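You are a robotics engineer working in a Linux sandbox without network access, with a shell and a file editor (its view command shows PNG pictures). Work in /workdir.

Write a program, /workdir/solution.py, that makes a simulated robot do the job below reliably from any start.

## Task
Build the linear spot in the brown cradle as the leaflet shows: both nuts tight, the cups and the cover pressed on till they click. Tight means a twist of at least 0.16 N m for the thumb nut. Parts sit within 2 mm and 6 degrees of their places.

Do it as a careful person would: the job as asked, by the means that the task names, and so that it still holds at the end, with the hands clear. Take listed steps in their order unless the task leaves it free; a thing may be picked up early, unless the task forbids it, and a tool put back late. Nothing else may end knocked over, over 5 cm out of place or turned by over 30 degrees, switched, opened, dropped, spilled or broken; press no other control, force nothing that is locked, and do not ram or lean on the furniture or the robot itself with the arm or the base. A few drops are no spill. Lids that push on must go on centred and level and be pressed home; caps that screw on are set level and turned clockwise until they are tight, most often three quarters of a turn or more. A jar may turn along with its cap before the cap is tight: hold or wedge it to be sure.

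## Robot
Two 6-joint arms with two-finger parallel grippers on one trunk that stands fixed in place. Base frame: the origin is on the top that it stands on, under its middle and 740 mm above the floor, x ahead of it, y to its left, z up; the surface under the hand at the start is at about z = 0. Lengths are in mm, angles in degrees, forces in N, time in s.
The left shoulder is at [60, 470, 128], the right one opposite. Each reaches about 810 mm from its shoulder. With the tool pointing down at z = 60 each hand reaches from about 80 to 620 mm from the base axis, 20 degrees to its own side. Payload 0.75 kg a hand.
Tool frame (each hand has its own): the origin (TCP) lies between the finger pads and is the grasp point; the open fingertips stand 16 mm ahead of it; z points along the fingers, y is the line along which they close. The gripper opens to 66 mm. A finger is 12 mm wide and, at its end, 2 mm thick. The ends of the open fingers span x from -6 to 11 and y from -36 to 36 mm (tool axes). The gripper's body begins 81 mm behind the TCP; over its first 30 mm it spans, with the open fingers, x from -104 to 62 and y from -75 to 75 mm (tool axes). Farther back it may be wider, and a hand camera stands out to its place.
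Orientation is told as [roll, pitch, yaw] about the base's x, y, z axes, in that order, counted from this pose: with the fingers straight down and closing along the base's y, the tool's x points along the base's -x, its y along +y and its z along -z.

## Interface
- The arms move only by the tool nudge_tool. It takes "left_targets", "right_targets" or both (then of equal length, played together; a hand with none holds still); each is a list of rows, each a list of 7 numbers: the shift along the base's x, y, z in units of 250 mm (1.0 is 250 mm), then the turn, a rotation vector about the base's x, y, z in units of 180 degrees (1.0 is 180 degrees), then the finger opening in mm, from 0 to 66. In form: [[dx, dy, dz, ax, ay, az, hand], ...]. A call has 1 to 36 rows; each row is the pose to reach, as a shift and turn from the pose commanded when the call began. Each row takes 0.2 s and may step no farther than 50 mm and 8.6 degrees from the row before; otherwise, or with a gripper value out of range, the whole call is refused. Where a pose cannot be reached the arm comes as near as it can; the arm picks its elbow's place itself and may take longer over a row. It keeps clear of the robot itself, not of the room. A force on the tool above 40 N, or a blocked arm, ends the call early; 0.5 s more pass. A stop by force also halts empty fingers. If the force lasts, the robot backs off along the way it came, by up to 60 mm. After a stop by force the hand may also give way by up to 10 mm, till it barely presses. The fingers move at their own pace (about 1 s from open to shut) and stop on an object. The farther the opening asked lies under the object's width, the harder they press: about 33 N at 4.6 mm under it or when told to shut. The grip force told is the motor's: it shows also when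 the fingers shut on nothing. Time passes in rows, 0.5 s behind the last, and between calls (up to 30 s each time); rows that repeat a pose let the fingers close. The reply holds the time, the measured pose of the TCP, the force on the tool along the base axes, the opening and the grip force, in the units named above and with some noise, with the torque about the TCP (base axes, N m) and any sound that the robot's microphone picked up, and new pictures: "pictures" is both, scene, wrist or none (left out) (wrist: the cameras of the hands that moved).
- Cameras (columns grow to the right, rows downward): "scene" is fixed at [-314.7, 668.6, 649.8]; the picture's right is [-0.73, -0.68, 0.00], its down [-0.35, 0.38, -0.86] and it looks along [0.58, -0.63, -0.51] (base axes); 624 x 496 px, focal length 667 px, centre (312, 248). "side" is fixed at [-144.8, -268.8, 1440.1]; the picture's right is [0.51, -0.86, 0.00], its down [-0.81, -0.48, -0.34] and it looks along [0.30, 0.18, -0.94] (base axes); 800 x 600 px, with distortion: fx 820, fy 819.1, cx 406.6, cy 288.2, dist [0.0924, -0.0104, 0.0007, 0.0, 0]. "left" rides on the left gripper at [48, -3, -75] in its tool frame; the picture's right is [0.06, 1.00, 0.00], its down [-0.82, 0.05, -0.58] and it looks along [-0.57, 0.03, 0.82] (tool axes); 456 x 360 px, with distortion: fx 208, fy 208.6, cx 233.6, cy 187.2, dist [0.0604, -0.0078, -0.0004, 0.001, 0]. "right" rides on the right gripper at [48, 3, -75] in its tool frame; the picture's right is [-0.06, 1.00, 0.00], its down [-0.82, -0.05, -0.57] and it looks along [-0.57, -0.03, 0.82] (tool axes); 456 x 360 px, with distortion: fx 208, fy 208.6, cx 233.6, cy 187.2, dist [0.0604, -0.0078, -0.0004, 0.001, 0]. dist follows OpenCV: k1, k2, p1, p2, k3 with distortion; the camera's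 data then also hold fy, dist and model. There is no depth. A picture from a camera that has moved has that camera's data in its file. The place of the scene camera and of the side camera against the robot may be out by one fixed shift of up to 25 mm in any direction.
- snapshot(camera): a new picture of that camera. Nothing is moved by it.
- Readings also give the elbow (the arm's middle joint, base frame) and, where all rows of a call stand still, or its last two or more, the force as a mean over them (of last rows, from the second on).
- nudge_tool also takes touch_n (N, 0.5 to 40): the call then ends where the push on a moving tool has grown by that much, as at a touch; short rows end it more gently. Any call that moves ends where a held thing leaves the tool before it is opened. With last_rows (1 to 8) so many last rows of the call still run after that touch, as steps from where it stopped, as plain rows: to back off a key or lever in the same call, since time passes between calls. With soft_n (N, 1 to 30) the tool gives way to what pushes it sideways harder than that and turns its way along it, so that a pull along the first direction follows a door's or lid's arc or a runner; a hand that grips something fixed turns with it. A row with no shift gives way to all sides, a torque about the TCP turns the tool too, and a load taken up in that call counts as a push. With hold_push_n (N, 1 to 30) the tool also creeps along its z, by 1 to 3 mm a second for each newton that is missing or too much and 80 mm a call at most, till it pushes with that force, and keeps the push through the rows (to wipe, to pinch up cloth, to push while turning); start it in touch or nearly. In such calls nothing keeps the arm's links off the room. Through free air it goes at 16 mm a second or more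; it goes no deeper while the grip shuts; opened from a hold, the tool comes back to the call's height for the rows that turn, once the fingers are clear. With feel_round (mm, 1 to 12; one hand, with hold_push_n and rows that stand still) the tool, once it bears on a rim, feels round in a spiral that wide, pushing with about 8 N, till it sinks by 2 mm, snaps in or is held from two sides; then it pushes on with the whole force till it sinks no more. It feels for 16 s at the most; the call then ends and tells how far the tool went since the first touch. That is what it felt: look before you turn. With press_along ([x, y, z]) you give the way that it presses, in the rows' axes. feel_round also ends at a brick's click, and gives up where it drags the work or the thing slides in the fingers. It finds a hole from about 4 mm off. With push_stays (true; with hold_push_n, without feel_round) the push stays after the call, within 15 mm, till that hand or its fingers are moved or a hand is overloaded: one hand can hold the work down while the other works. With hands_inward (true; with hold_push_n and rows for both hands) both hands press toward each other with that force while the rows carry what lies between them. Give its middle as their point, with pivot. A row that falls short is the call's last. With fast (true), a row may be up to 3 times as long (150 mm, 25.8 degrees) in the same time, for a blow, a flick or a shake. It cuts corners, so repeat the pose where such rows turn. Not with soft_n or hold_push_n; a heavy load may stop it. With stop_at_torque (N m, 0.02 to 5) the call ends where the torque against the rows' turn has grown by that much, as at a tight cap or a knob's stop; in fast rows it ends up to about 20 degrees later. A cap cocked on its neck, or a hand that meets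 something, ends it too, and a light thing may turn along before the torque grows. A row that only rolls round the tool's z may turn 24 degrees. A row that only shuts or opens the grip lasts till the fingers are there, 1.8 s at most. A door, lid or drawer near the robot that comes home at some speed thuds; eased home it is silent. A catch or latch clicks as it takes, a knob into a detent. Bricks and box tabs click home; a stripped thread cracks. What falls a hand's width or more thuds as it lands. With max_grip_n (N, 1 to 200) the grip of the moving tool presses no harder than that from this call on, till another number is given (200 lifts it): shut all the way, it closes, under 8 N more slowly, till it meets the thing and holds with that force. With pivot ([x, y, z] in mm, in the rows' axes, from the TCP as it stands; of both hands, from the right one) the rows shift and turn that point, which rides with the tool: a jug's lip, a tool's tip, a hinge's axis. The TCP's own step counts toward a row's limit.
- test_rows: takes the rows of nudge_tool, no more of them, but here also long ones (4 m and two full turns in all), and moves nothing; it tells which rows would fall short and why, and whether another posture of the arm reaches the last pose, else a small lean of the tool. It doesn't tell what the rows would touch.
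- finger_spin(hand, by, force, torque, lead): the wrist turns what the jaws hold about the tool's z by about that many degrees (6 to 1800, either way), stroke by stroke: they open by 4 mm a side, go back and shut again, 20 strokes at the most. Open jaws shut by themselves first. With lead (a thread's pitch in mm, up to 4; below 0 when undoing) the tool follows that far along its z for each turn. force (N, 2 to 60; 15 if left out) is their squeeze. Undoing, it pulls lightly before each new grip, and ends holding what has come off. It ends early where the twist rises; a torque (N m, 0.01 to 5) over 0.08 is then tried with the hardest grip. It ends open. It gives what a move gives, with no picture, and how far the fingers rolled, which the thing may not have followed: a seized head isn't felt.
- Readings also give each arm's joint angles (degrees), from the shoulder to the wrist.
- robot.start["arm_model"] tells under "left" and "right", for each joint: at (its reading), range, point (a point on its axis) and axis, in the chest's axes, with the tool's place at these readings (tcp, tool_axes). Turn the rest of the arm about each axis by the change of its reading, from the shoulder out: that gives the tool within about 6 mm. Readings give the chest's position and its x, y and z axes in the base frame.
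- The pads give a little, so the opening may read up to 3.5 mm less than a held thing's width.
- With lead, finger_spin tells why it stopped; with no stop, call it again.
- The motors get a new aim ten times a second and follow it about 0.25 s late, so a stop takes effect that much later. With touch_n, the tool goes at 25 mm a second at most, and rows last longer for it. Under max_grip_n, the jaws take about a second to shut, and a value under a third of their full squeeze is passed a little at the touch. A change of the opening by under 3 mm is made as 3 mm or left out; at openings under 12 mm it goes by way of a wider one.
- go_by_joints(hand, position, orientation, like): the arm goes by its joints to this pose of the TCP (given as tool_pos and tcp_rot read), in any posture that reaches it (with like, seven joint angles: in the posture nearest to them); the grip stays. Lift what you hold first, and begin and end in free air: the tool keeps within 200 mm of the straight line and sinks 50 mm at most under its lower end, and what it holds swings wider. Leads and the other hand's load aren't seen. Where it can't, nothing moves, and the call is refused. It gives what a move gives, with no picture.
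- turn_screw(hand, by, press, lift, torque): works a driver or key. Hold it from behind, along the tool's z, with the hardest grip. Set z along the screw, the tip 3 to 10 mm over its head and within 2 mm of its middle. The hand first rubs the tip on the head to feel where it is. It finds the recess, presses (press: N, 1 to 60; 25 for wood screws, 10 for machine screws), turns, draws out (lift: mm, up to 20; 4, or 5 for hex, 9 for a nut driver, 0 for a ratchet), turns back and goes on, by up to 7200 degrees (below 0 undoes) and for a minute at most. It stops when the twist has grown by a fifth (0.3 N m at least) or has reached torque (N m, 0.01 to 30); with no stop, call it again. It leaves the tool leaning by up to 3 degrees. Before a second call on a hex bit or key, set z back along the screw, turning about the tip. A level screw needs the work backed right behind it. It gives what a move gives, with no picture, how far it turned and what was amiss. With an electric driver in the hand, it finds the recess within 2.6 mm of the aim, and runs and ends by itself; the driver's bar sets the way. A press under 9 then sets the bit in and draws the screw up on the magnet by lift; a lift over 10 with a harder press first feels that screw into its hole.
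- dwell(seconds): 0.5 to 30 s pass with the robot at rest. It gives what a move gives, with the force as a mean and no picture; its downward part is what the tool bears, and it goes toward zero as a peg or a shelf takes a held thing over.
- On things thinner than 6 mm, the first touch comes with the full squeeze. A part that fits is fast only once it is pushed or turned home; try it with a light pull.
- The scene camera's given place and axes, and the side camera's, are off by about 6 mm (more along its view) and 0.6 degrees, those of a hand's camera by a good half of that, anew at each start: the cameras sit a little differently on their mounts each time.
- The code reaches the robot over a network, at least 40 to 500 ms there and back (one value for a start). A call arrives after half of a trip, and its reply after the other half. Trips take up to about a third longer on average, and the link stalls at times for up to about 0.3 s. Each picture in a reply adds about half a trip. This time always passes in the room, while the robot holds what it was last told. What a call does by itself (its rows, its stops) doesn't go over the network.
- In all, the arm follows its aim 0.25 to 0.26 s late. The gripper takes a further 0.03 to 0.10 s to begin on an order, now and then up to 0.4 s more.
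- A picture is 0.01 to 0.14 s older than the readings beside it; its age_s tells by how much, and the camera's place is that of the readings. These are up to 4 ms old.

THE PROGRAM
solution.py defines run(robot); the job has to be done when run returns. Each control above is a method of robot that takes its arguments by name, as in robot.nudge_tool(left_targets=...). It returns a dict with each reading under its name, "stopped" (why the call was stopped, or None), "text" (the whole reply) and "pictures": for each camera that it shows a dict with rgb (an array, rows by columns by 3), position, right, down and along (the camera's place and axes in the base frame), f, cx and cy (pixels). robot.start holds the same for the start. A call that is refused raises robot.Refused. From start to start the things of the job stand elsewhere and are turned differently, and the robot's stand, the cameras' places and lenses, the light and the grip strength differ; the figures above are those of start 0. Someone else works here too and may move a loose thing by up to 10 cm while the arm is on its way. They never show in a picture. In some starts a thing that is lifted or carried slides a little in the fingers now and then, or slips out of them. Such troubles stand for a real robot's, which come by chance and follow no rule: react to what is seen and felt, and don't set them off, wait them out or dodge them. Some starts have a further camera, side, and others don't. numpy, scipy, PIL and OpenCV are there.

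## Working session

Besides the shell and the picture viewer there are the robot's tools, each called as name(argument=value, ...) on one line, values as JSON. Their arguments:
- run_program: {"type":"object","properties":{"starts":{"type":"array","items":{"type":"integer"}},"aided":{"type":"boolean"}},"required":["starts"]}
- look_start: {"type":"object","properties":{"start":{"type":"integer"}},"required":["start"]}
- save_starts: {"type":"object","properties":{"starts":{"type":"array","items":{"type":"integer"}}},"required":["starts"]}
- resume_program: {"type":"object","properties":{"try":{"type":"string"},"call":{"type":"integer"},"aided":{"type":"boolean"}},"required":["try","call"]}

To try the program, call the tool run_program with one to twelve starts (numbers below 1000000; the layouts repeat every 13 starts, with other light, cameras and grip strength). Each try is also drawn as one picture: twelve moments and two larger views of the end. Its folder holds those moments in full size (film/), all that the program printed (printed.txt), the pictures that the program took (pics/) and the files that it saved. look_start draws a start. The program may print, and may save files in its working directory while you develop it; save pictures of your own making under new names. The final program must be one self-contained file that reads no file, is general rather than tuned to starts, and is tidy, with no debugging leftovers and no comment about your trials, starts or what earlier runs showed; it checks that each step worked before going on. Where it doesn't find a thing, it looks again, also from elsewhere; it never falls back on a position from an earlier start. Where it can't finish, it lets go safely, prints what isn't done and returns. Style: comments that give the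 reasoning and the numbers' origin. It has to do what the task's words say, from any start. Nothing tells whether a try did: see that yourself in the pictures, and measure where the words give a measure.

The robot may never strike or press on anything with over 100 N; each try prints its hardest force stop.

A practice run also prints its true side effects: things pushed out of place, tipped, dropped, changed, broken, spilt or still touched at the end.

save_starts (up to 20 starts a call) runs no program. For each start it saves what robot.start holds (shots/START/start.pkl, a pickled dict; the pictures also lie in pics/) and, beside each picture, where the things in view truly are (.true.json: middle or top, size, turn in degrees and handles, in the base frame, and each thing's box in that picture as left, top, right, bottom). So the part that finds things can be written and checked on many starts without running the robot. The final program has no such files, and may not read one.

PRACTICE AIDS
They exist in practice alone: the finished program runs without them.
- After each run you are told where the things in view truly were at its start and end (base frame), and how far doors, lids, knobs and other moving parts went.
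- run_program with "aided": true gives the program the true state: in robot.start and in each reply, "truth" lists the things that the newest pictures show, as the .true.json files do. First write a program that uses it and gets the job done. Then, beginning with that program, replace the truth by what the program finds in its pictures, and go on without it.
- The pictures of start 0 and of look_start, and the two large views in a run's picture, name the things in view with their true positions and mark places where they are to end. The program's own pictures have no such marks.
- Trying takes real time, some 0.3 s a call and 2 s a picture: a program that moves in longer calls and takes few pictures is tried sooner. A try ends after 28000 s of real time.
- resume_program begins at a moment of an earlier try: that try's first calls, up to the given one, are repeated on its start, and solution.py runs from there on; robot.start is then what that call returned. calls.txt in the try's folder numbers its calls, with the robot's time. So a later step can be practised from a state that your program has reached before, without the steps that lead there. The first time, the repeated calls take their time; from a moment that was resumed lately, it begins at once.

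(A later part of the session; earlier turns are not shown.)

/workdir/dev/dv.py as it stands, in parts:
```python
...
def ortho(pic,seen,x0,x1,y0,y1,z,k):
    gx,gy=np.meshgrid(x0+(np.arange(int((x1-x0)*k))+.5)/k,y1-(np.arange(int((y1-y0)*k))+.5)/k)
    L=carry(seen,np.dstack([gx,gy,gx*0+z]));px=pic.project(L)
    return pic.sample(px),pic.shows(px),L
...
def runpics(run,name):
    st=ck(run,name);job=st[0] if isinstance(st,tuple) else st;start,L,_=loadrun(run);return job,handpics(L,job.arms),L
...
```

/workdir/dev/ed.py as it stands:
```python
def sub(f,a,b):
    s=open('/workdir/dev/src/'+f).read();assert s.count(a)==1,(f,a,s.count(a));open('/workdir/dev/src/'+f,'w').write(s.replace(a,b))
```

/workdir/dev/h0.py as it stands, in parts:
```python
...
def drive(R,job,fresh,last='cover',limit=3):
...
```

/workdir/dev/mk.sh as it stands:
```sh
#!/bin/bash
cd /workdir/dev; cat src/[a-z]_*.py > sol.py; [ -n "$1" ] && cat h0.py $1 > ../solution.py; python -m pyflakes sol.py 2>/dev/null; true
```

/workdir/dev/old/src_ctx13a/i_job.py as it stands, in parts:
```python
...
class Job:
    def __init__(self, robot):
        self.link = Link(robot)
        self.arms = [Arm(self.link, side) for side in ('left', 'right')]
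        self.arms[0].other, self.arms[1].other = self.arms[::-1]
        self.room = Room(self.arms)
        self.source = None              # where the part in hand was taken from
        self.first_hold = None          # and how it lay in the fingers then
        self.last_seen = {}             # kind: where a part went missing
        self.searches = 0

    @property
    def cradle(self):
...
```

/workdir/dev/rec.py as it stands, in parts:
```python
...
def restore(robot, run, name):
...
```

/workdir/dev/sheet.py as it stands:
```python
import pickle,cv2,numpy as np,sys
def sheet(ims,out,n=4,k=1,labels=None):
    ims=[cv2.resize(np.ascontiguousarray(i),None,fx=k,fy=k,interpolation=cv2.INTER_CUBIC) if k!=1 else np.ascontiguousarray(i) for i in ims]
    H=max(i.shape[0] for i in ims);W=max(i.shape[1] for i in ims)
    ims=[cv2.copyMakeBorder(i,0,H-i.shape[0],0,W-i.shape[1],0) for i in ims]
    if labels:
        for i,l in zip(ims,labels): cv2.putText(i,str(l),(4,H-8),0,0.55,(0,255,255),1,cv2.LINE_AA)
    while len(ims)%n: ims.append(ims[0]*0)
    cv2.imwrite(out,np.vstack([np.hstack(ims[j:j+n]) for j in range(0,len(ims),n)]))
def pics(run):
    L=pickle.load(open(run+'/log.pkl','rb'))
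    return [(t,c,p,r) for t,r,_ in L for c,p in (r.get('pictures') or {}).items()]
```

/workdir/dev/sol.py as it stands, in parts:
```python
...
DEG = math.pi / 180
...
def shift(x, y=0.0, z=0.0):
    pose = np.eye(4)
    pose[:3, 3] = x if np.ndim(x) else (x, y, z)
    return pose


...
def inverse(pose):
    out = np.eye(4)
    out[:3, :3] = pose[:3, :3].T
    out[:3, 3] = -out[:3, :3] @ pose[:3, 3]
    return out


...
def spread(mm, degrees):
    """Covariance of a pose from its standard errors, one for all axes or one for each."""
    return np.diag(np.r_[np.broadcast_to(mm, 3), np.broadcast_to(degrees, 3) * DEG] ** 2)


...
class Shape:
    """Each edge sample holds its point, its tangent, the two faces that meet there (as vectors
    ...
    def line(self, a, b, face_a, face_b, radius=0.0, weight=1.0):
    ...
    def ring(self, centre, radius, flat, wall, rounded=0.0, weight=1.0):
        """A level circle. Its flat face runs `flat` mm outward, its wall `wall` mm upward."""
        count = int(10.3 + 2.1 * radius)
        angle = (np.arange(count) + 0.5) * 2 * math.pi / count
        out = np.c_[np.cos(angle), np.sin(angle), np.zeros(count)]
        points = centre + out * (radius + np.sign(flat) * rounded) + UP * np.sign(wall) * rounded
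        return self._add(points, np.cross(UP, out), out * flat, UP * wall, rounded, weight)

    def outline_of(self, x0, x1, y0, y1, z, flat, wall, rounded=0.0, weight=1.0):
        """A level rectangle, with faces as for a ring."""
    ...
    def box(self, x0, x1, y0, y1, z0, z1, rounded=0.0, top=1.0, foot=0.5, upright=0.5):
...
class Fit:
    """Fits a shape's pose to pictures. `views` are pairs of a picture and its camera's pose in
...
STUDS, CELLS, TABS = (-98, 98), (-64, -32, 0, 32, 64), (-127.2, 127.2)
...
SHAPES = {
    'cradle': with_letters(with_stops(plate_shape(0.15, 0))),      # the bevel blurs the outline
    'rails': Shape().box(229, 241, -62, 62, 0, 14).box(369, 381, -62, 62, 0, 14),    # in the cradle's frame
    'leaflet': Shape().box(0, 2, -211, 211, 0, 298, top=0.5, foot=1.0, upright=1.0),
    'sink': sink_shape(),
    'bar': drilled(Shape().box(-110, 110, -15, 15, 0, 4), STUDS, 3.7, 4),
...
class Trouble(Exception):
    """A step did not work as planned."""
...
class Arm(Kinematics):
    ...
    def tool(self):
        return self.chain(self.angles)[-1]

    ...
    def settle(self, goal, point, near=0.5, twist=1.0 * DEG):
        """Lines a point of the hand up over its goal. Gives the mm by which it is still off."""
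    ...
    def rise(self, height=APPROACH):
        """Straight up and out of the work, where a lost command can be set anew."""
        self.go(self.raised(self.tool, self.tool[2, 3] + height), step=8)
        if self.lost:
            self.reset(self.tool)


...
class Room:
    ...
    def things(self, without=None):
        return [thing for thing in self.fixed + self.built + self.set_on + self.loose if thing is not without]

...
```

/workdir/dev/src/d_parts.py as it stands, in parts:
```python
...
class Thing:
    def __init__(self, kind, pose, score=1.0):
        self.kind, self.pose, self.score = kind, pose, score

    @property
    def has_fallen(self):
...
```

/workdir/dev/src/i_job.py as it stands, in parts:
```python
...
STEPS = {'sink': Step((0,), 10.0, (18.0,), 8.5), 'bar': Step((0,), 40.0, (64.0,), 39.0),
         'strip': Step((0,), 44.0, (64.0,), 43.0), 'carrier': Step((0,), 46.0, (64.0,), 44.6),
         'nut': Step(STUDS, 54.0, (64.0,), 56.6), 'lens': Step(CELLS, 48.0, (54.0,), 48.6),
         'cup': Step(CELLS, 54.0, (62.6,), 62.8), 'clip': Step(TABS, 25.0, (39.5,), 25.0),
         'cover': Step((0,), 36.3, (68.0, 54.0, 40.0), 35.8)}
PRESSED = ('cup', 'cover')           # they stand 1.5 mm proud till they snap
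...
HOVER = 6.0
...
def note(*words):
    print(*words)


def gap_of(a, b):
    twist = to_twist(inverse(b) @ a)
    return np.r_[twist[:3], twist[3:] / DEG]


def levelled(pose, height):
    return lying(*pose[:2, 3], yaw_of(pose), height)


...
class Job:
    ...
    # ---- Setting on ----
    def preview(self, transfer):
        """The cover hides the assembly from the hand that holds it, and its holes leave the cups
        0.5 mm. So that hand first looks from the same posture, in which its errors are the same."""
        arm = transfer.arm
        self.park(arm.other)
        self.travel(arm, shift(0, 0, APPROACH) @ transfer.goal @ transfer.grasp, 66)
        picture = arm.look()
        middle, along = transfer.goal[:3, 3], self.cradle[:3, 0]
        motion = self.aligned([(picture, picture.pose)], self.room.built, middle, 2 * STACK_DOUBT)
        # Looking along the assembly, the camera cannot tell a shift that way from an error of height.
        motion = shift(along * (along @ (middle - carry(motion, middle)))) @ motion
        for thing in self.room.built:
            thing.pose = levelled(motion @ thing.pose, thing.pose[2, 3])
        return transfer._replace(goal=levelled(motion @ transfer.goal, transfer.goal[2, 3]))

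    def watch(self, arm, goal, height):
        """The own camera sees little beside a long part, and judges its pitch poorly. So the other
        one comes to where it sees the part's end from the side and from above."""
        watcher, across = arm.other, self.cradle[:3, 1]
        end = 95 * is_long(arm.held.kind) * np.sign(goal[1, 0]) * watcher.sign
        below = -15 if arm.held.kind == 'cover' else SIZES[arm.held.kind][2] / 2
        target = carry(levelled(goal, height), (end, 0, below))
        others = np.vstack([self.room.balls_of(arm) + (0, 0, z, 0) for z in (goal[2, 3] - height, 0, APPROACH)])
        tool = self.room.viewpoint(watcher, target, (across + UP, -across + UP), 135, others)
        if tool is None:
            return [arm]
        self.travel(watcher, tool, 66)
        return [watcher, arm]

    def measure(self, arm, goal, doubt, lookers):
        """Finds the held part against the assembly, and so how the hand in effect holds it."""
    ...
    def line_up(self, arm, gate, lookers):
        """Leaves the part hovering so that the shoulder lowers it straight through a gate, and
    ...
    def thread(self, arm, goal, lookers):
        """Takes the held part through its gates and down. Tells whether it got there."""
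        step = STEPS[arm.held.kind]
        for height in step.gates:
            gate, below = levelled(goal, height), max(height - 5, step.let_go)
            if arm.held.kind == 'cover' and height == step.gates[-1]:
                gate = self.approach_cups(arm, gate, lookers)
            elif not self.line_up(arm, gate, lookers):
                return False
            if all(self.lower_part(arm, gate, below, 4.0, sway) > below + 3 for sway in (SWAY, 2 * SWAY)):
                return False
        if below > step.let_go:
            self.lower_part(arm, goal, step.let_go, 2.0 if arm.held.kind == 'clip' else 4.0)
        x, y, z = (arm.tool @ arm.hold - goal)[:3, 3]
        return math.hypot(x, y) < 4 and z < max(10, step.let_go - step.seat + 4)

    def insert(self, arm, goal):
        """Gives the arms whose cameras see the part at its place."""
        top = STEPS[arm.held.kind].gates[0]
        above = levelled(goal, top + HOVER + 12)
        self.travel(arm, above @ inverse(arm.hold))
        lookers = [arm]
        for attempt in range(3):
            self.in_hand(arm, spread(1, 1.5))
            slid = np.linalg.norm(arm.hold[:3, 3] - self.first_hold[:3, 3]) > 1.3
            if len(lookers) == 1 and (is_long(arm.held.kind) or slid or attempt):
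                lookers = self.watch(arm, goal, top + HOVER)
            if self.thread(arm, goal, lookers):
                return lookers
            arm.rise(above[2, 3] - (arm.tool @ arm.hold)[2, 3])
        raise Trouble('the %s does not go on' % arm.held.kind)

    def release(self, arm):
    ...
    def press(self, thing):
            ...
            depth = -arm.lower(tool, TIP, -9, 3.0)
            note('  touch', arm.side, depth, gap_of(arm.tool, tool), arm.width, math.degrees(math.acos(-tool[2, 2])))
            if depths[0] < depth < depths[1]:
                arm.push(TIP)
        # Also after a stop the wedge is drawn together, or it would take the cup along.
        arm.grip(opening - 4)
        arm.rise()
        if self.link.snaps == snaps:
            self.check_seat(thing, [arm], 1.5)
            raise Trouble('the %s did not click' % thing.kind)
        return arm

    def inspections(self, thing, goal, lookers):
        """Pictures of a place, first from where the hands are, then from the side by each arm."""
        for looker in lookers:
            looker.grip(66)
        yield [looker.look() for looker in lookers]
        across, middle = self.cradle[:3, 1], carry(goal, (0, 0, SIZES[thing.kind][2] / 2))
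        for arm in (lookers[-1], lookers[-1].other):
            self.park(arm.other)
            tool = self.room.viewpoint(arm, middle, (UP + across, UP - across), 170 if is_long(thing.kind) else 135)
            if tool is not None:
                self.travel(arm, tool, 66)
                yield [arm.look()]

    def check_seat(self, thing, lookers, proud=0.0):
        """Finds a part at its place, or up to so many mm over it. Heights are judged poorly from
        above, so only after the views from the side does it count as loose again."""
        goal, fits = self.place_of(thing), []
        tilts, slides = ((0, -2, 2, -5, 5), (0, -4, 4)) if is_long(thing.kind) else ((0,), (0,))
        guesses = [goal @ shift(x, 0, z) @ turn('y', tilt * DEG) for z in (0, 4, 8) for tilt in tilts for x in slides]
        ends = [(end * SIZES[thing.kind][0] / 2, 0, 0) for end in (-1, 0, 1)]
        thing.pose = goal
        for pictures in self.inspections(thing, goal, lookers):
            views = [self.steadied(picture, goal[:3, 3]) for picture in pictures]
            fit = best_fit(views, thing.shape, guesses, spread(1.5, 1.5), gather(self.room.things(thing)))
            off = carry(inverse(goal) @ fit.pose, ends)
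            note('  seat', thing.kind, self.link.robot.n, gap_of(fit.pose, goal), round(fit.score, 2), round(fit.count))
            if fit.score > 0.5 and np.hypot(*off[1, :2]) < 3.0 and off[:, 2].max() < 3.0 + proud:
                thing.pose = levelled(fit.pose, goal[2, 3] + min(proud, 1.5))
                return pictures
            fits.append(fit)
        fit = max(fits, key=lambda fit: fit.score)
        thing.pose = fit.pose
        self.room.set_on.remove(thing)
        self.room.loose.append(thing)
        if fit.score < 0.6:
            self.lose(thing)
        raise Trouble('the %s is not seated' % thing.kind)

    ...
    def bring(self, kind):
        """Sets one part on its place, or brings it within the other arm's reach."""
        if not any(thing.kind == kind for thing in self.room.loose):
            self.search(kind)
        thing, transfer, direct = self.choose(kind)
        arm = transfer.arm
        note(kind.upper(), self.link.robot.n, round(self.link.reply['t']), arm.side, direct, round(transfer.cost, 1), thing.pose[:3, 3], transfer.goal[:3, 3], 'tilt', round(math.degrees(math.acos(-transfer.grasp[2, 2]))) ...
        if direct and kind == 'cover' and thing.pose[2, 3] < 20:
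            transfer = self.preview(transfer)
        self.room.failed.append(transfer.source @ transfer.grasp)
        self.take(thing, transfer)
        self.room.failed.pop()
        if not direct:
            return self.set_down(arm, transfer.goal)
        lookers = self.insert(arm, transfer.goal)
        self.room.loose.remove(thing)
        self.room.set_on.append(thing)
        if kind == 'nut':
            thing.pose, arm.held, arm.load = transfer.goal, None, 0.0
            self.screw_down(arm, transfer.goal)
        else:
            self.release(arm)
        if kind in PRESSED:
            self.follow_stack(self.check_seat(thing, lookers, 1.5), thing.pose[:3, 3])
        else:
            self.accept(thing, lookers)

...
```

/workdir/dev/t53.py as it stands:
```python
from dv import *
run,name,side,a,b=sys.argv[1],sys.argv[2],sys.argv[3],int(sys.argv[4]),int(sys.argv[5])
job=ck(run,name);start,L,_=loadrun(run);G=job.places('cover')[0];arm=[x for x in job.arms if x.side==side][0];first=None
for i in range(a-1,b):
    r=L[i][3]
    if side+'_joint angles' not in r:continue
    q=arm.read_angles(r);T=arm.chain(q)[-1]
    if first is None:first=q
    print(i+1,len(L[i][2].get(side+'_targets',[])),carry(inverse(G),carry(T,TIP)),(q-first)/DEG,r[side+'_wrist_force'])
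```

```bash
cd /workdir/dev; cat > t55.py <<'E'
from dv import *
job,V,L=runpics('059_start77','seen')
arm=job.arms[1];C=arm.tool@arm.hold
sh=Shape().box(-116.5,116.5,-21.5,21.5,0,38,0.5).outline_of(-116.5,116.5,-21.5,21.5,0,-3,38)
for x in CELLS: sh.ring((x,0,38),14.7,5,-4)
ims=[]
for p in V:
    if p.call>=1177:
        seen=inverse(p.pose)@C
        # fit on silhouette
        f=Fit([(p,np.eye(4))],SHAPES['cover'],seen,spread(3,2),(7,4,2,1.5));print(p.call,f.score,f.count,gap_of(f.pose,seen),'eye',inverse(f.pose)[:3,3]);seen=f.pose
        im,ok,_=ortho(p,seen,-125,125,-28,28,0,6)
        im=(255*(np.clip(im[...,::-1],0,255)/255)**.8).astype(np.uint8).copy()
        for x in(-116.5,-113.5,-110,110,113.5,116.5):
            u=int((x+125)*6);cv2.line(im,(u,150),(u,186),(0,0,255))
        for y in(-21.5,-18.5,-16,16,18.5,21.5):
            v=int((28-y)*6)
            for u in(130,1300):cv2.line(im,(u,v),(u+40,v),(0,0,255))
        ims.append(im)
cv2.imwrite('v/a.png',np.vstack(ims))
E
python t55.py
```

```text
1177 0.9693251533742332 32.599999999999994 [ 0.12 -1.24  1.11  1.49  0.1  -0.04] eye [  80.46   24.19 -181.44]
1179 0.6666666666666666 49.5 [ 5.22 -2.66  4.25  0.67  5.61  2.3 ] eye [  17.15   61.71 -206.56]
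1181 1.0 50.0 [-0.01 -0.47 -0.67  0.28  0.1   0.  ] eye [ 167.72   -5.75 -140.06]
1183 0.8559322033898306 11.8 [-0.01  1.2   1.63  0.33  0.49 -1.23] eye [  60.7   -27.65 -191.22]
```

View /workdir/dev/v/a.png

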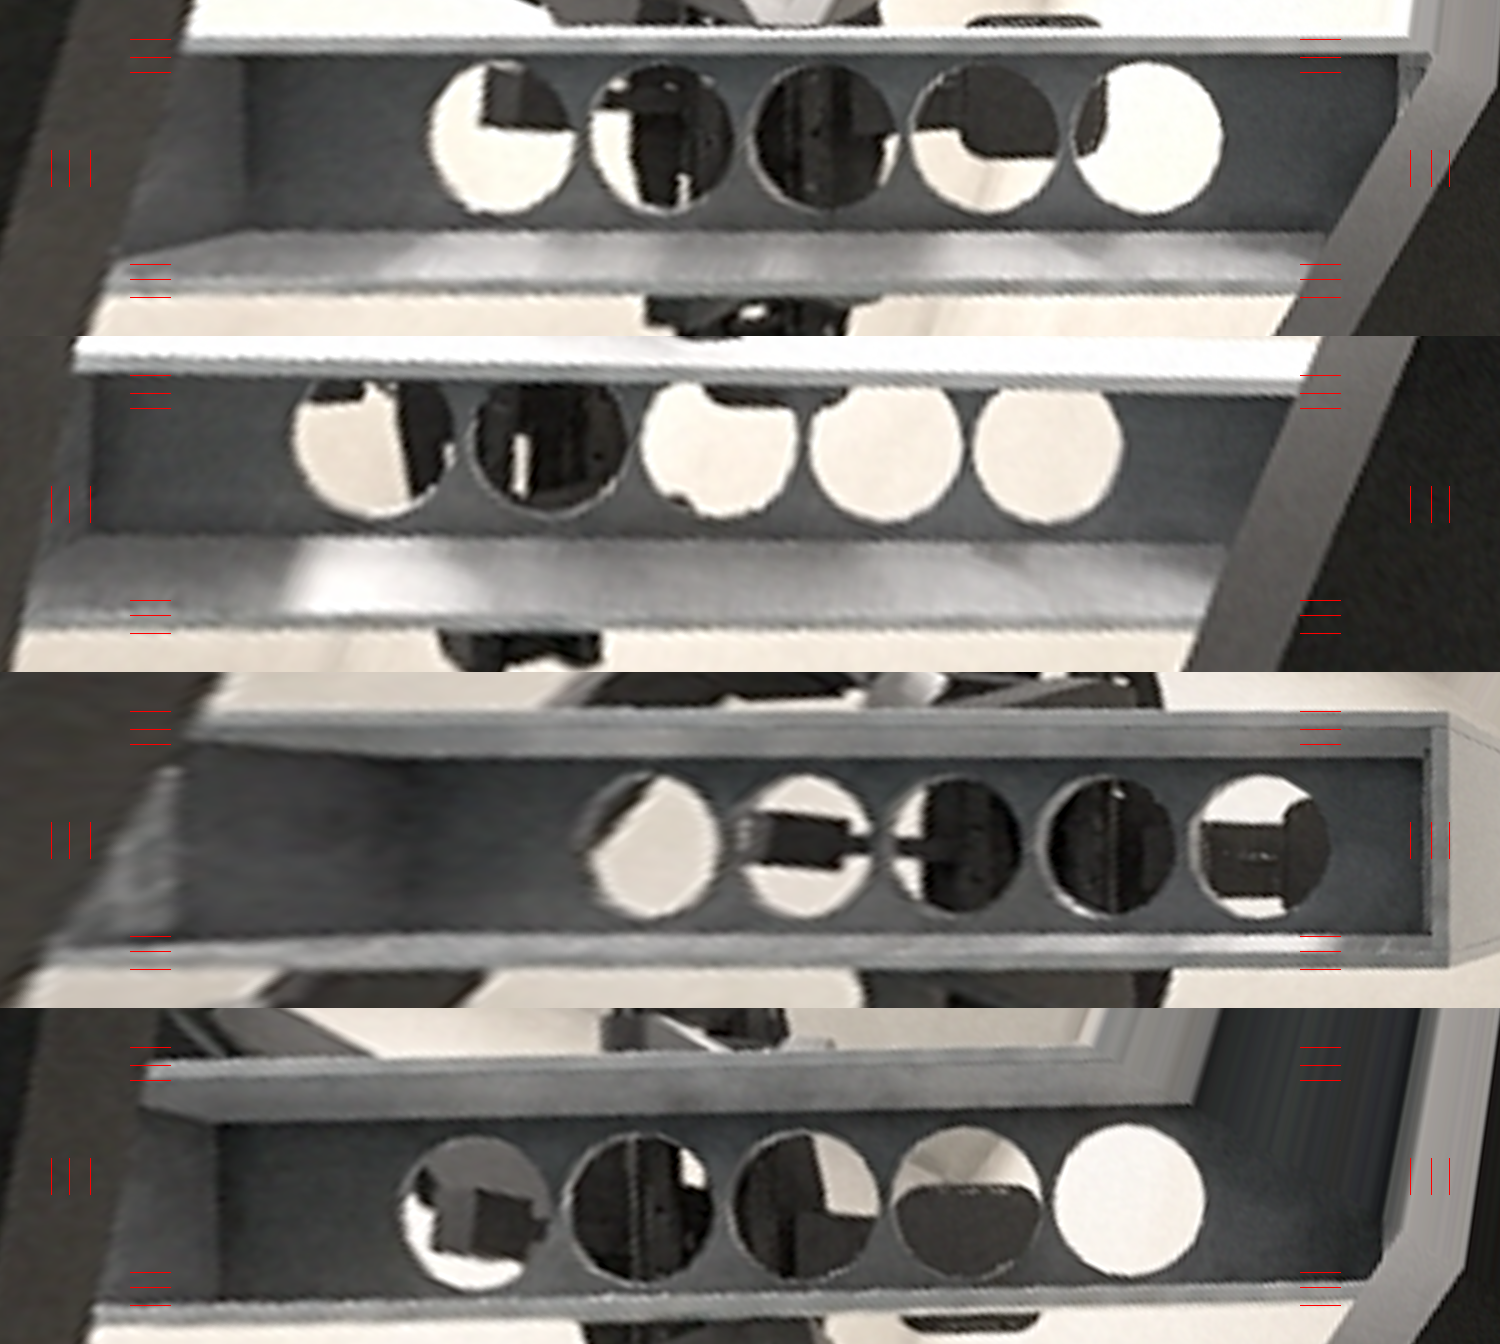

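```bash
cd /workdir/dev
for d in ../runs/055_start* ../runs/046_start*; do echo "$(basename $d): $(grep -h 'seat bar\|seat strip\|seat carrier' $d/out.txt | sed 's/\[ */[/' | awk '{printf "%s %s  ",$2,$4}') | $(grep -h 'lowered to 3[3-6]' $d/out.txt | tail -3 | sed 's/\[ */[/' | awk '{printf "(%s %s %s) ",$5,$6,$7}') $(grep -c 'TROUBLE.*cover' $d/out.txt)"; done; ls ../runs/055_start77 | head -20
```

```text
055_start65: bar [0.36  strip [-0.82  carrier [0.9   | ([0.4 2.37 -4.6) ([0.68 1.7 -4.84) ([0.49 0.04 1.06)  3
055_start66: bar [-0.15  strip [-1.06  carrier [-0.48   | ([1.02 -0.51 -5.33) ([-0.05 0.29 -4.52) ([0.46 -1.07 -1.92)  0
055_start67: bar [0.02  strip [0.69  carrier [0.53   | ([0.9 -1.06 -4.79) ([0.84 0.72 -5.89) ([1.32 -0.44 -1.2)  1
055_start68: bar [-0.83  strip [-2.69  carrier [0.03   | ([0.25 -1.12 -4.52) ([-0.31 1.38 -6.08) ([-0.34 0.65 -1.04)  1
055_start69: bar [1.34  strip [-0.26  carrier [0.52   | ([0.64 -0.81 -6.01) ([1.25 0.81 -4.51) ([0.17 0.07 -2.11)  0
055_start70: bar [0.33  strip [0.21  carrier [-0.28   | ([1.65 -0.86 -4.67) ([0.04 0.44 -4.87) ([0.72 -0.49 -2.64)  0
055_start71: bar [-0.28  strip [-0.47  carrier [-1.06   | ([1. -0.91 -5.38) ([0.78 1.46 -4.76) ([1.01 -0.17 -2.37)  0
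055_start72: bar [-0.34  strip [-0.36  carrier [-0.43   | ([0.5 -0.64 -4.31) ([1.2 -0.25 -5.72) ([0.26 -1.48 -1.96)  0
055_start73: bar [0.96  strip [0.97  carrier [-0.3   |  0
055_start75: bar [-0.04  strip [-0.15  carrier [-0.14   |  0
055_start76: bar [-0.5  strip [-0.67  carrier [0.07   | ([0.7 -1.32 -5.79) ([0.87 1.02 -5.6) ([0.96 0.7 -2.34)  0
055_start77: bar [-0.56  strip [-0.41  carrier [-0.82   | ([0.9 0.19 -0.19) ([1.16 0.38 -0.53) ([1.27 0.36 -0.26)  3
046_start52: bar [-0.79  strip [2.22  carrier [0.37   | ([0.88 -0.88 -4.33) ([0.25 1.33 -5.24) ([0.57 -0.1 -2.28)  0
046_start53:  |  0
046_start54: bar [0.4   |  0
046_start55: bar [-0.58  strip [0.27  carrier [0.03   | ([0.73 -1.56 -4.74) ([0.12 1.15 -4.88) ([0.02 -1.32 -1.3)  0
046_start57: bar [1.08  strip [0.72  carrier [0.51   | ([0.74 -0.91 -6.59) ([-0.15 1.28 -4.66) ([0.14 0.46 -1.99)  0
046_start58: bar [-0.59  strip [0.33  carrier [0.19   | ([0.45 -0.54 -4.96) ([0.22 1.25 -4.43) ([0.31 -0.52 -2.6)  0
046_start59: bar [0.77  strip [0.83  carrier [0.96   |  0
046_start60: bar [-1.46  strip [0.26  carrier [-0.48   |  0
046_start62: bar [0.68  strip [0.47  carrier [0.9   | ([0.7 0.62 -5.39) ([1.17 -1.04 -4.46) ([-0.14 0.75 -1.54)  0
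046_start63: bar [-0.43  strip [0.74  carrier [0.71   | ([0.2 -1.11 -4.69) ([0.2 0.65 -5.26) ([0.68 -0.3 -1.97)  0
046_start64: bar [1.15  strip [0.43  carrier [0.49   | ([0.7 -0.53 -5.86) ([0.2 0.29 -5.09) ([0.41 0.5 -1.1)  1
046_start74: bar [-1.32  strip [0.22  carrier [0.73   | ([0.14 0.03 -5.81) ([0.74 0.66 -4.81) ([0.85 -1. -2.23)  0
__pycache__
calls.txt
ck_1011.pkl
ck_1038.pkl
ck_1077.pkl
ck_1108.pkl
ck_1156.pkl
ck_1226.pkl
ck_1299.pkl
ck_1379.pkl
ck_149.pkl
ck_201.pkl
ck_246.pkl
ck_294.pkl
ck_416.pkl
ck_551.pkl
ck_584.pkl
ck_618.pkl
ck_653.pkl
ck_685.pkl
```

```bash
cd /workdir/dev; grep -v "aligned\|pushed\|settled" ../runs/057_start77/out.txt | cut -c1-150 | head -70; grep -n "def stir" -A22 ../runs/057_start77/sol.py; echo; grep -v "aligned\|pushed\|settled" ../runs/058_start77/out.txt | cut -c1-150 | sed -n 14,90p
```

```text
  refit cover [-0.2  -0.79  1.12 -0.03  0.03 -0.07] 0.97 265
  refit cover [ 0.05  0.14  0.1   0.   -0.    0.02] 0.99 276
  at grasp [-0.28  0.66  0.16  0.13  0.25 -0.19]
  in hand [-0.48  1.47 -0.02  0.12  0.03  0.04] 0.99 257 42.2
  in hand [-0.02 -0.01 -0.    0.01 -0.05  0.01] 0.95 258 42.2
  in hand [-0.1   0.08  0.13 -0.03  0.05 -0.05] 0.99 257 42.2
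  measured [ 1.11  0.07 -0.67  0.12 -0.2   0.06] 0.88 off [ 2.33  0.95  7.51  0.01 -0.46  0.2 ]
  measured [-0.39 -0.07  0.19 -0.1   0.11 -0.02] 0.89 off [ 0.33 -0.62  7.51 -0.29  0.17 -0.03]
  lowered to 63 1187 [-0.6   0.81 -5.71  0.7   1.15  0.07] [-1.5, -3.0, -0.9]
  measured [-0.07 -0.06  0.09 -0.12 -0.   -0.  ] 0.88 off [ 0.67  0.5   5.41  0.08 -0.13 -0.08]
  measured [-0.08 -0.04 -0.   -0.03  0.02  0.02] 0.88 off [ 0.4  -1.03  6.06 -0.44 -0.    0.01]
  lowered to 49 1198 [-0.29  0.83 -5.08  0.62  0.8   0.06] [0.0, -0.5, -0.7]
  measured [ 0.14  0.22 -0.09  0.29  0.18 -0.03] 0.94 off [ 1.21 -0.05  7.97  0.16  0.03 -0.05]
  measured [ 0.03  0.01 -0.01  0.    0.02 -0.  ] 0.93 off [ 1.36 -0.13  8.09  0.19 -0.   -0.08]
  lowered to 36 1215 [-0.78 -0.16 -2.45  0.98  0.91 -0.2 ] [0.1, 0.7, 2.7]
TRIAL 1215 0 0 [-0.78 -0.16  3.25  0.98  0.91 -0.2 ]
TRIAL    stirred 2 [-1.14  1.01  3.1   1.07  1.1   0.15] [1.7, 0.6, 0.1]
TRIAL    stirred 3 [-1.94  2.48  3.8   1.32  1.65  0.54] [-2.5, -3.6, -1.6]
TRIAL    stirred 4 [-2.05  2.24  3.23  1.28  1.8   0.73] [-0.4, -0.3, -0.9]
  measured [ 1.   -0.51  0.73 -0.75 -3.24 -0.12] 0.95 off [-0.07 -1.62  5.31 -0.83 -3.05 -0.19]
  measured [ 0.36  0.06 -0.28  0.08 -0.06  0.  ] 0.94 off [ 0.27 -0.8   5.87 -0.51 -3.17 -0.04]
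  lowered to 36 1234 [ 0.82 -0.44 -2.47  0.26 -2.84 -0.01] [-0.6, -1.5, 0.2]
TRIAL 1234 0 1.5 [ 0.82  1.06  3.23  0.26 -2.84 -0.01]
TRIAL    stirred 2 [ 0.41  1.56  2.79  0.18 -2.3   0.34] [-3.4, -3.8, -3.7]
TRIAL    stirred 3 [-0.06  1.37  1.57  0.1  -1.92  0.27] [-1.2, -1.4, -0.7]
  measured [ 0.31  0.01  0.38  0.04 -1.65  0.13] 0.87 off [-1.11  3.65 -0.99  0.56 -0.73  0.33]
  measured [ 0.76  0.19 -0.23  0.39 -1.15  0.07] 0.98 off [ 0.03 -0.59  2.41  0.86 -1.24 -0.  ]
  lowered to 36 1258 [ 0.16 -0.75 -0.69  1.39 -1.29  0.  ] [-0.9, -3.3, 2.1]
TRIAL 1258 0 -1.5 [ 0.16 -2.25  5.01  1.39 -1.29  0.  ]
TRIAL    stirred 2 [-0.87  0.31  3.76  1.64 -0.71  0.44] [-1.6, -2.7, -1.2]
TRIAL    stirred 3 [-1.44  1.4   3.63  1.64 -0.32  0.65] [-1.6, -3.0, -1.8]
TRIAL    stirred 4 [-2.3   1.97  3.73  1.74  0.05  0.84] [-1.1, -2.7, -1.6]
  measured [ 0.78 -0.1   0.03 -0.23 -1.47 -0.2 ] 0.96 off [-1.35 -1.8   4.87 -0.19 -1.16 -0.13]
  measured [-0.17  0.26 -0.08  0.18  0.52  0.06] 0.94 off [-1.43 -2.28  5.27  1.01 -1.77 -0.02]
  lowered to 36 1292 [-0.11 -1.81  0.68  2.79 -2.65 -0.02] [3.4, -1.9, 1.3]
TRIAL 1292 1.5 0 [ 1.39 -1.81  6.38  2.79 -2.65 -0.02]
TRIAL    stirred 2 [ 0.41  0.12  4.94  2.76 -2.1   0.49] [-0.6, -0.2, 0.8]
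TRIAL    stirred 3 [-0.9   0.97  3.54  2.67 -1.63  0.82] [1.1, 1.0, 0.3]
TRIAL    stirred 4 [-1.33  2.31  3.96  2.61 -1.21  1.2 ] [-1.9, -2.3, -3.0]
  measured [-0.57 -0.66  0.62 -0.97 -0.08 -0.4 ] 0.9 off [-0.59 -0.68  7.91 -1.07 -0.14 -0.13]
  measured [ 0.74  0.16 -0.57  0.1  -0.12 -0.04] 0.93 off [ 1.2  -0.92  8.04 -1.1  -0.57  0.04]
  lowered to 36 1315 [ 1.76 -0.65 -1.89 -0.34 -0.15 -0.01] [-0.3, 0.2, -1.7]
TRIAL 1315 -1.5 0 [ 0.26 -0.65  3.81 -0.34 -0.15 -0.01]
TRIAL    stirred 2 [ 0.18 -0.15  3.5  -0.26 -0.07 -0.01] [-1.4, -1.9, -4.2]
TRIAL    stirred 3 [-0.24  0.11  3.16 -0.27  0.15  0.01] [1.0, 1.0, -4.2]
TRIAL    stirred 4 [-0.55  1.69  3.26 -0.11  0.44  0.17] [-4.3, -4.2, -5.4]
  measured [-0.58 -0.08  0.57  0.05 -0.13  0.21] 0.87 off [-0.98 -0.31 -0.41  0.15  0.29  0.25]
  measured [ 0.15  0.2  -0.23  0.32  0.1   0.04] 0.98 off [ 0.14 -0.1   2.36  0.88 -0.11 -0.07]
  lowered to 36 1337 [-0.09 -2.54 -4.17  1.05  0.03  0.04] [2.5, 2.0, 1.2]
TRIAL 1337 0 2.5 [-0.09 -0.04  1.53  1.05  0.03  0.04]
  measured [ 0.12 -0.14 -0.12 -0.09 -0.03  0.07] 0.97 off [ 0.31  0.58  3.3  -0.11  0.3  -0.03]
  measured [-0.01  0.1   0.01  0.07  0.    0.  ] 0.99 off [ 0.29  0.46  3.67 -0.01  0.14  0.06]
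  lowered to 36 1356 [ 0.2  -0.17 -0.85  0.17  0.49 -0.04] [-1.6, -1.9, 0.2]
TRIAL 1356 0 -2.5 [ 0.2  -2.67  4.85  0.17  0.49 -0.04]
TRIAL    stirred 2 [-0.98  0.38  3.36  0.55  1.23  0.52] [0.0, -1.7, -0.5]
TRIAL    stirred 3 [-1.33  0.87  2.18  0.57  1.55  0.61] [-2.6, -2.7, -2.1]
TRIAL    stirred 4 [-1.49  1.08  2.09  0.53  1.9   0.74] [-0.8, -2.8, -2.7]
  measured [ 0.59 -0.06  0.3  -0.03 -1.71 -0.19] 0.97 off [-2.17 -1.51  3.16  0.1  -1.09 -0.23]
  measured [-1.    0.36 -0.26  0.37  2.42  0.21] 0.97 off [-2.29 -2.1   4.48  1.67 -0.37  0.05]
  lowered to 36 1395 [-1.2  -2.03 -0.86  3.2  -1.65 -0.05] [4.5, -0.3, 4.8]
TRIAL 1395 2.5 0 [ 1.3  -2.03  4.84  3.2  -1.65 -0.05]
TRIAL    stirred 2 [ 0.54  0.11  4.65  3.31 -1.06  0.46] [-1.9, -4.0, 0.2]
TRIAL    stirred 3 [ 0.3   0.5   5.05  3.15 -0.61  0.79] [-3.6, -4.6, -4.6]
TRIAL    stirred 4 [-0.02  0.32  3.11  3.04 -0.21  0.86] [-2.7, -2.6, -4.2]
  measured [-0.8  -0.38  0.37 -0.52  0.79 -0.33] 0.89 off [ 0.54  0.19  4.63 -0.54  0.65 -0.28]
  measured [ 0.79  0.18 -0.56  0.19 -0.18 -0.05] 0.9 off [ 1.25  0.07  6.21 -0.65  0.62 -0.01]
  lowered to 36 1424 [ 0.65  0.24 -2.71 -0.45  1.62  0.09] [0.5, 2.6, 2.9]
TRIAL 1424 -2.5 0 [-1.85  0.24  2.99 -0.45  1.62  0.09]
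TRIAL    stirred 2 [-2.68  1.63  3.1  -0.21  2.01  0.32] [-2.2, -2.7, -1.9]
TRIAL    stirred 3 [-2.55  1.99  4.94 -0.09  2.24  0.4 ] [-4.3, -4.9, -1.3]
1082:    def stir(self, point, force):
1083-        """Bears down lightly and leans round in two circles with up to that force. Against friction
1084-        a sway is no use: the first joint just gives way, at 0.14 N a millimetre."""
1085-        angles, part = self.angles, np.linspace(0, 1, 33)[1:]
1086-        sideways = force * np.minimum(1, np.minimum(4 * part, 4 - 4 * part))
1087-        pushes = np.c_[sideways * np.cos(4 * math.pi * part), sideways * np.sin(4 * math.pi * part), -7 + 0 * part]
1088-        self.command([self.rest(angles) + self.stretch(angles, push, point) for push in pushes])
1089-        self.relax()
1090-
1091-    def push(self, point):
1092-        """Loads the joints' springs just as a downward force at the point needs, so the hand does
1093-        not lean sideways on the work, by 3 N more each time till something snaps. The friction
1094-        takes about 4 N of it; 40 N would stop the robot."""
1095-        angles, start, snaps = self.angles, carry(self.tool, point), self.link.snaps
1096-        rest, lead, before = self.rest(angles), self.stretch(angles, -UP, point), 0
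1097-        for force in range(12, 37, 3):
1098-            ramp = np.linspace(before, force, 2 + (force - before) // 2)[1:]
1099-            self.command([rest + lead * part for part in (*ramp, force)])
1100-            before = force
1101-            note('  pushed', force, carry(self.tool, point) - start, self.width, self.link.reply[self.side + '_wrist_force'])
1102-            if self.link.snaps > snaps or np.linalg.norm(carry(self.tool, point) - start) > 9:
1103-                break
1104-        self.command([rest + lead * part for part in np.linspace(before, 0, 7)[1:]])

  measured [ 0.01  0.04 -0.01  0.02 -0.01  0.  ] 0.97 off [ 0.05 -0.42  4.61  0.35 -0.25 -0.02]
  lowered to 35.8 1217 [-0.1  -0.79  0.58  1.27 -0.34 -0.15] [-0.3, -1.5, 1.3]
TRIAL 1217 0 0 [-0.1  -0.79  4.28  1.27 -0.34 -0.15]
  measured [ 0.19  0.06  0.1   0.14 -0.55  0.01] 0.97 off [ 0.16 -0.79  4.48  1.26 -0.83 -0.09]
TRIAL    seen [ 0.12 -0.67  4.45  1.33 -0.83 -0.08]
  measured [ 0.12 -0.13 -0.04 -0.19 -0.04 -0.03] 0.97 off [ 0.08 -2.98  3.72 -0.58 -0.49 -0.27]
  measured [-0.05  0.1   0.    0.12  0.01  0.05] 0.97 off [ 0.21 -0.72  5.01 -0.02 -0.4  -0.09]
  lowered to 35.8 1234 [-0.44 -1.23 -0.71  0.71 -0.06  0.  ] [1.7, -0.3, 3.5]
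TRIAL 1234 0 1.2 [-0.44 -0.03  2.99  0.71 -0.06  0.  ]
  measured [ 0.44 -0.07  0.18 -0.1  -1.22  0.02] 0.97 off [ 0.06 -0.24  3.19  0.5  -1.31  0.  ]
TRIAL    seen [ 0.04 -0.13  3.18  0.59 -1.33 -0.01]
  measured [-0.1   0.17  0.01  0.27  0.05  0.03] 0.98 off [-0.95 -1.93  7.39 -0.02 -0.17  0.03]
  measured [-0.65  0.03 -0.17  0.04  1.67  0.11] 0.96 off [-1.08 -2.11  7.01  1.13  0.3  -0.02]
  lowered to 35.8 1265 [-0.48 -1.81  4.52  3.03 -0.62 -0.04] [1.2, -6.6, 1.9]
TRIAL 1265 1.2 0 [ 0.72 -1.81  8.22  3.03 -0.62 -0.04]
  measured [-0.89 -0.12 -0.03 -0.21  1.72 -0.1 ] 0.94 off [-0.13 -2.02  8.2   2.76  1.1  -0.08]
TRIAL    seen [-0.18 -1.92  8.17  2.82  1.1  -0.09]
  measured [-0.43  0.08  0.    0.15  0.66  0.  ] 0.95 off [ 1.01 -0.78 10.51 -0.61 -0.09  0.06]
  measured [-0.01 -0.01  0.03 -0.04  0.06 -0.  ] 0.97 off [ 1.09 -0.79 10.44 -0.67 -0.03  0.07]
  lowered to 35.8 1278 [ 1.54 -0.24  5.65 -0.24  0.38 -0.1 ] [3.2, 3.6, 4.6]
TRIAL 1278 0 -1.2 [ 1.54 -1.44  9.35 -0.24  0.38 -0.1 ]
  measured [-0.81  0.1  -0.12  0.2   2.15 -0.22] 0.92 off [ 0.84 -1.49  9.3  -0.18  2.48 -0.3 ]
TRIAL    seen [ 0.79 -1.41  9.26 -0.12  2.49 -0.32]
  measured [-0.74  0.05 -0.02 -0.02  1.5  -0.09] 0.94 off [ 2.37 -0.71  9.64 -0.54  0.46 -0.33]
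  measured [ 0.19 -0.07 -0.08  0.01 -0.13  0.07] 0.91 off [ 1.13 -1.12  8.92 -0.76  0.87 -0.07]
  lowered to 35.8 1299 [ 1.01  0.26 -1.38  0.28  1.83 -0.25] [4.2, 6.5, 3.7]
TRIAL 1299 -1.2 0 [-0.19  0.26  2.32  0.28  1.83 -0.25]
  measured [ 0.31 -0.03  0.2  -0.06 -1.02  0.17] 0.94 off [ 0.22  0.2   2.52  0.11  0.78 -0.03]
TRIAL    seen [ 0.18  0.31  2.49  0.16  0.79 -0.01]
  measured [ 0.96 -0.38 -0.25 -0.55 -0.21 -0.21] 0.88 off [ 0.33 -1.39  4.71 -0.82 -0.4  -0.39]
  measured [-0.79  0.08  0.27  0.15  0.08  0.09] 0.94 off [ 0.5  -1.05  6.32 -0.54 -0.71  0.06]
  lowered to 35.8 1319 [ 0.37 -0.16 -2.33  0.22 -0.02  0.24] [0.6, -1.3, 4.0]
TRIAL 1319 0 0 [ 0.37 -0.16  1.37  0.22 -0.02  0.24]
  measured [-0.09  0.05 -0.04  0.16  0.03  0.03] 0.96 off [ 0.28 -0.06  1.32  0.24  0.04  0.29]
TRIAL    seen [0.27 0.03 1.31 0.29 0.03 0.3 ]
CHECKPOINT seen 1322
```

```bash
cd /workdir/dev; python t53.py 060_start77 1578 right 1620 1662
```

```text
1620 13 [ 0.07 -0.44 33.18] [0. 0. 0. 0. 0. 0.] [-0.2, 0.0, -0.6]
1621 3 [-0.1  -0.12 32.89] [-0.    0.02  0.01  0.03  0.08 -0.01] [-0.2, -0.2, -0.6]
1622 4 [-0.04 -2.13 28.97] [-0.11 -0.03  1.02  0.27 -1.51 -0.63] [0.1, -2.6, 1.3]
1623 0 [-0.02 -2.17 28.95] [-0.11 -0.04  1.06  0.29 -1.56 -0.69] [-0.6, -3.4, 1.2]
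1624 1 [ 0.03 -2.18 28.99] [-0.13 -0.04  1.07  0.37 -1.58 -0.72] [-1.3, -2.7, -0.4]
1625 13 [ 0.28 -2.   28.54] [-0.18 -0.07  1.28  0.69 -1.82 -1.04] [-1.5, -2.6, -2.0]
1626 13 [ 0.31 -1.19 29.07] [-0.22 -0.03  1.1   0.96 -1.43 -1.03] [-1.2, -2.9, -1.8]
1627 13 [ 0.34 -2.09 29.27] [-0.34 -0.07  1.24  1.26 -1.71 -1.32] [-1.6, -4.4, -2.0]
1628 13 [ 0.35 -1.87 29.41] [-0.45 -0.09  1.32  1.7  -1.7  -1.51] [-2.8, -5.0, -1.2]
1629 13 [ 0.34 -1.97 29.21] [-0.44 -0.1   1.39  1.67 -1.8  -1.55] [0.1, -1.4, -0.8]
1630 13 [ 0.32 -0.44 29.1 ] [-0.41 -0.09  1.36  1.87 -1.49 -1.58] [-1.7, -4.8, -2.0]
1631 0 [ 0.32 -0.44 29.2 ] [-0.41 -0.1   1.36  1.87 -1.48 -1.58] [-2.1, -5.0, -2.9]
1632 1 [ 0.29 -0.42 29.31] [-0.41 -0.09  1.32  1.87 -1.43 -1.58] [-1.9, -3.9, -2.4]
1633 13 [ 0.21 -0.85 29.42] [-0.48 -0.1   1.35  1.99 -1.48 -1.6 ] [1.1, -3.4, 0.4]
1634 13 [ 0.16 -1.24 29.87] [-0.57 -0.11  1.33  2.2  -1.48 -1.84] [0.8, -2.3, -0.9]
1635 13 [ 0.31 -1.91 30.2 ] [-0.62 -0.12  1.32  2.3  -1.59 -1.99] [0.3, -2.9, 0.6]
1636 13 [ 0.26 -2.11 30.42] [-0.7  -0.13  1.36  2.51 -1.62 -2.18] [0.8, -4.0, 0.6]
1637 13 [ 0.23 -2.09 30.67] [-0.81 -0.13  1.38  2.9  -1.57 -2.44] [-0.4, -4.7, 0.3]
1638 13 [ 0.27 -1.72 30.81] [-0.84 -0.14  1.4   3.12 -1.5  -2.66] [-0.3, -4.0, -1.0]
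1639 13 [ 0.28 -2.43 30.52] [-0.87 -0.16  1.52  3.1  -1.77 -2.5 ] [3.2, -2.6, 0.4]
1640 13 [ 0.22 -2.   31.07] [-0.97 -0.13  1.4   3.48 -1.48 -2.73] [-2.0, -7.9, -2.5]
1641 13 [ 0.27 -1.07 28.68] [-1.    0.1   1.43  3.81 -1.39 -2.73] [-1.5, -7.9, 1.8]
1642 13 [ 0.36 -1.33 27.66] [-0.99  0.17  1.52  3.81 -1.6  -2.8 ] [-3.7, -10.2, 0.6]
1643 13 [ 0.36 -1.49 27.56] [-1.07  0.25  1.41  3.99 -1.46 -2.93] [-3.6, -10.9, 2.5]
1644 13 [ 0.42 -1.75 27.51] [-1.1   0.29  1.37  4.07 -1.47 -2.92] [-3.5, -10.5, 3.8]
1645 13 [ 0.26 -1.81 27.41] [-1.16  0.32  1.34  4.21 -1.39 -2.99] [1.0, -8.3, 5.1]
1646 13 [ 0.33 -2.14 27.02] [-1.2   0.37  1.35  4.29 -1.47 -3.04] [-0.1, -7.3, 5.5]
1647 3 [ 0.36 -2.12 26.73] [-1.19  0.38  1.39  4.32 -1.53 -3.1 ] [-1.0, -5.5, 1.4]
1648 13 [ 0.27 -1.98 26.62] [-1.22  0.39  1.4   4.41 -1.49 -3.23] [1.7, -5.5, 1.1]
1649 13 [ 0.41 -1.92 26.56] [-1.23  0.4   1.42  4.51 -1.51 -3.32] [-0.8, -7.4, -1.4]
1650 13 [ 0.43 -1.79 26.52] [-1.24  0.46  1.32  4.54 -1.38 -3.23] [-1.4, -7.3, -1.6]
1651 13 [ 0.33 -1.24 26.66] [-1.29  0.47  1.3   4.81 -1.2  -3.42] [-1.3, -7.1, -1.3]
1652 13 [ 0.24 -1.22 26.26] [-1.3   0.5   1.32  4.82 -1.2  -3.34] [-2.2, -7.9, 3.5]
1653 13 [ 0.37 -1.66 25.76] [-1.38  0.66  1.14  4.98 -1.09 -3.42] [-2.3, -8.7, 4.4]
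1654 13 [ 0.33 -1.76 24.96] [-1.41  0.77  1.09  5.07 -1.05 -3.52] [-0.3, -9.4, 9.1]
1655 13 [ 0.3  -1.86 24.76] [-1.45  0.86  0.95  5.12 -0.91 -3.5 ] [-2.9, -12.9, 8.7]
1656 13 [ 0.33 -2.17 23.12] [-1.52  1.14  0.75  5.27 -0.77 -3.53] [-3.5, -12.7, 8.9]
1657 13 [ 0.29 -2.27 22.71] [-1.53  1.15  0.83  5.29 -0.87 -3.61] [-3.4, -13.2, 9.6]
1658 13 [ 0.22 -2.31 22.66] [-1.55  1.1   0.96  5.38 -0.99 -3.61] [-2.4, -10.9, 10.4]
1659 3 [ 0.37 -2.   22.63] [-1.47  1.09  0.94  5.2  -0.99 -3.52] [0.5, -6.2, 3.6]
1660 3 [ 0.82 -1.63 23.32] [-1.44  1.13  0.73  5.2  -0.78 -3.42] [-3.1, -3.8, -1.0]
1661 1 [ 1.51 -0.8  23.69] [-1.39  1.14  0.68  5.38 -0.73 -3.44] [-2.7, -3.5, -0.5]
1662 7 [ 4.5  -1.92 53.23] [-1.31  0.3  -3.41  4.42  3.5  -1.3 ] [0.1, 0.7, -0.5]
```

```bash
cd /workdir/dev; cp old/src_ctx13a/i_job.py src/i_job.py; python - <<'E'
import re
s=open('src/i_job.py').read()
a=s.index('    def preview(self, transfer):');b=s.index('    def watch(self, arm, goal, height):')
s=s[:a]+s[b:]
open('src/i_job.py','w').write(s)
E
cat > /tmp/e.py <<'E'
from ed import sub
sub('i_job.py','''        if direct and kind == 'cover' and thing.pose[2, 3] < 20:
            transfer = self.preview(transfer)
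''','')
sub('i_job.py','(68.0, 54.0, 40.0), 35.8)','(68.0, 51.0, 40.8), 35.8)')
sub('i_job.py','''        self.searches = 0
''','''        self.searches = 0
        self.cover_shift = np.zeros(3)  # of its aim, learnt from the tries that it was held up in
''')
sub('i_job.py','''        for height in step.gates:
            gate, below = levelled(goal, height), max(height - 5, step.let_go)
            if not self.line_up(arm, gate, lookers):
                return False
''','''        for height, share in zip(step.gates, np.linspace(0, 1, len(step.gates))):
            gate, below = shift(share * self.cover_shift) @ levelled(goal, height), max(height - 5, step.let_go)
            if (arm.tool @ arm.hold)[2, 3] < height + HOVER:
                arm.settle(gate @ inverse(arm.hold), arm.hold[:3, 3], 0.3, 0.2 * DEG)
                note('  at the gate', gap_of(arm.tool @ arm.hold, levelled(goal, height)))
            elif not self.line_up(arm, gate, lookers):
                return False
''')
sub('i_job.py','''    def insert(self, arm, goal):
''','''    def shift_cover(self, arm, goal, lookers):
        """Ledges inside the cover's ends clear the layers by 1 mm, and a layer can stand out by 0.75 mm.
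        An end that stays high has landed on one, so the next try aims farther toward that end."""
        self.measure(arm, goal, spread(1, 1.5), lookers)
        along = arm.held.pose[:3, 0]
        self.cover_shift += 0.5 * np.sign(along[2]) * along * (1, 1, 0)
        note('  cover shift', self.cover_shift)

    def insert(self, arm, goal):
''')
sub('i_job.py','''                return lookers
            arm.rise(''','''                return lookers
            if arm.held.kind == 'cover':
                self.shift_cover(arm, goal, lookers)
            arm.rise(''')
sub('i_job.py','''            self.check_seat(thing, [arm], 1.5)
            raise Trouble('the %s did not click' % thing.kind)
''','''            self.check_seat(thing, [arm], 1.5)
            thing.presses += 1
            if thing.kind == 'cover' and thing.presses % 2 == 0:
                self.loosen(thing)
            raise Trouble('the %s did not click' % thing.kind)
''')
sub('i_job.py','''        self.room.set_on.remove(thing)
        self.room.loose.append(thing)
        if fit.score''','''        self.loosen(thing)
        if fit.score''')
sub('i_job.py','''    def inspections(self, thing, goal, lookers):
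''','''    def loosen(self, thing):
        """The part is to be taken off and set on anew."""
        self.room.set_on.remove(thing)
        self.room.loose.append(thing)

    def inspections(self, thing, goal, lookers):
''')
sub('d_parts.py','''        self.kind, self.pose, self.score = kind, pose, score
''','''        self.kind, self.pose, self.score = kind, pose, score
        self.presses = 0                # that brought no click
''')
E
PYTHONPATH=.:$PYTHONPATH python /tmp/e.py
cat > y2.py <<'E'
def run(robot):
  R,job=restore(robot,'055_start77','1156');job.link.reply=robot.start;job.cover_shift=np.zeros(3)
  for a in job.arms:a.drag=getattr(a,'drag',0.0)
  for t in job.room.things():t.presses=0
  for t in job.room.built:t.pose[2,3]=STEPS[t.kind].seat
  drive(R,job,False,limit=0)
E
./mk.sh y2.py; python -c "import sol"
```

```text
(no output)
```

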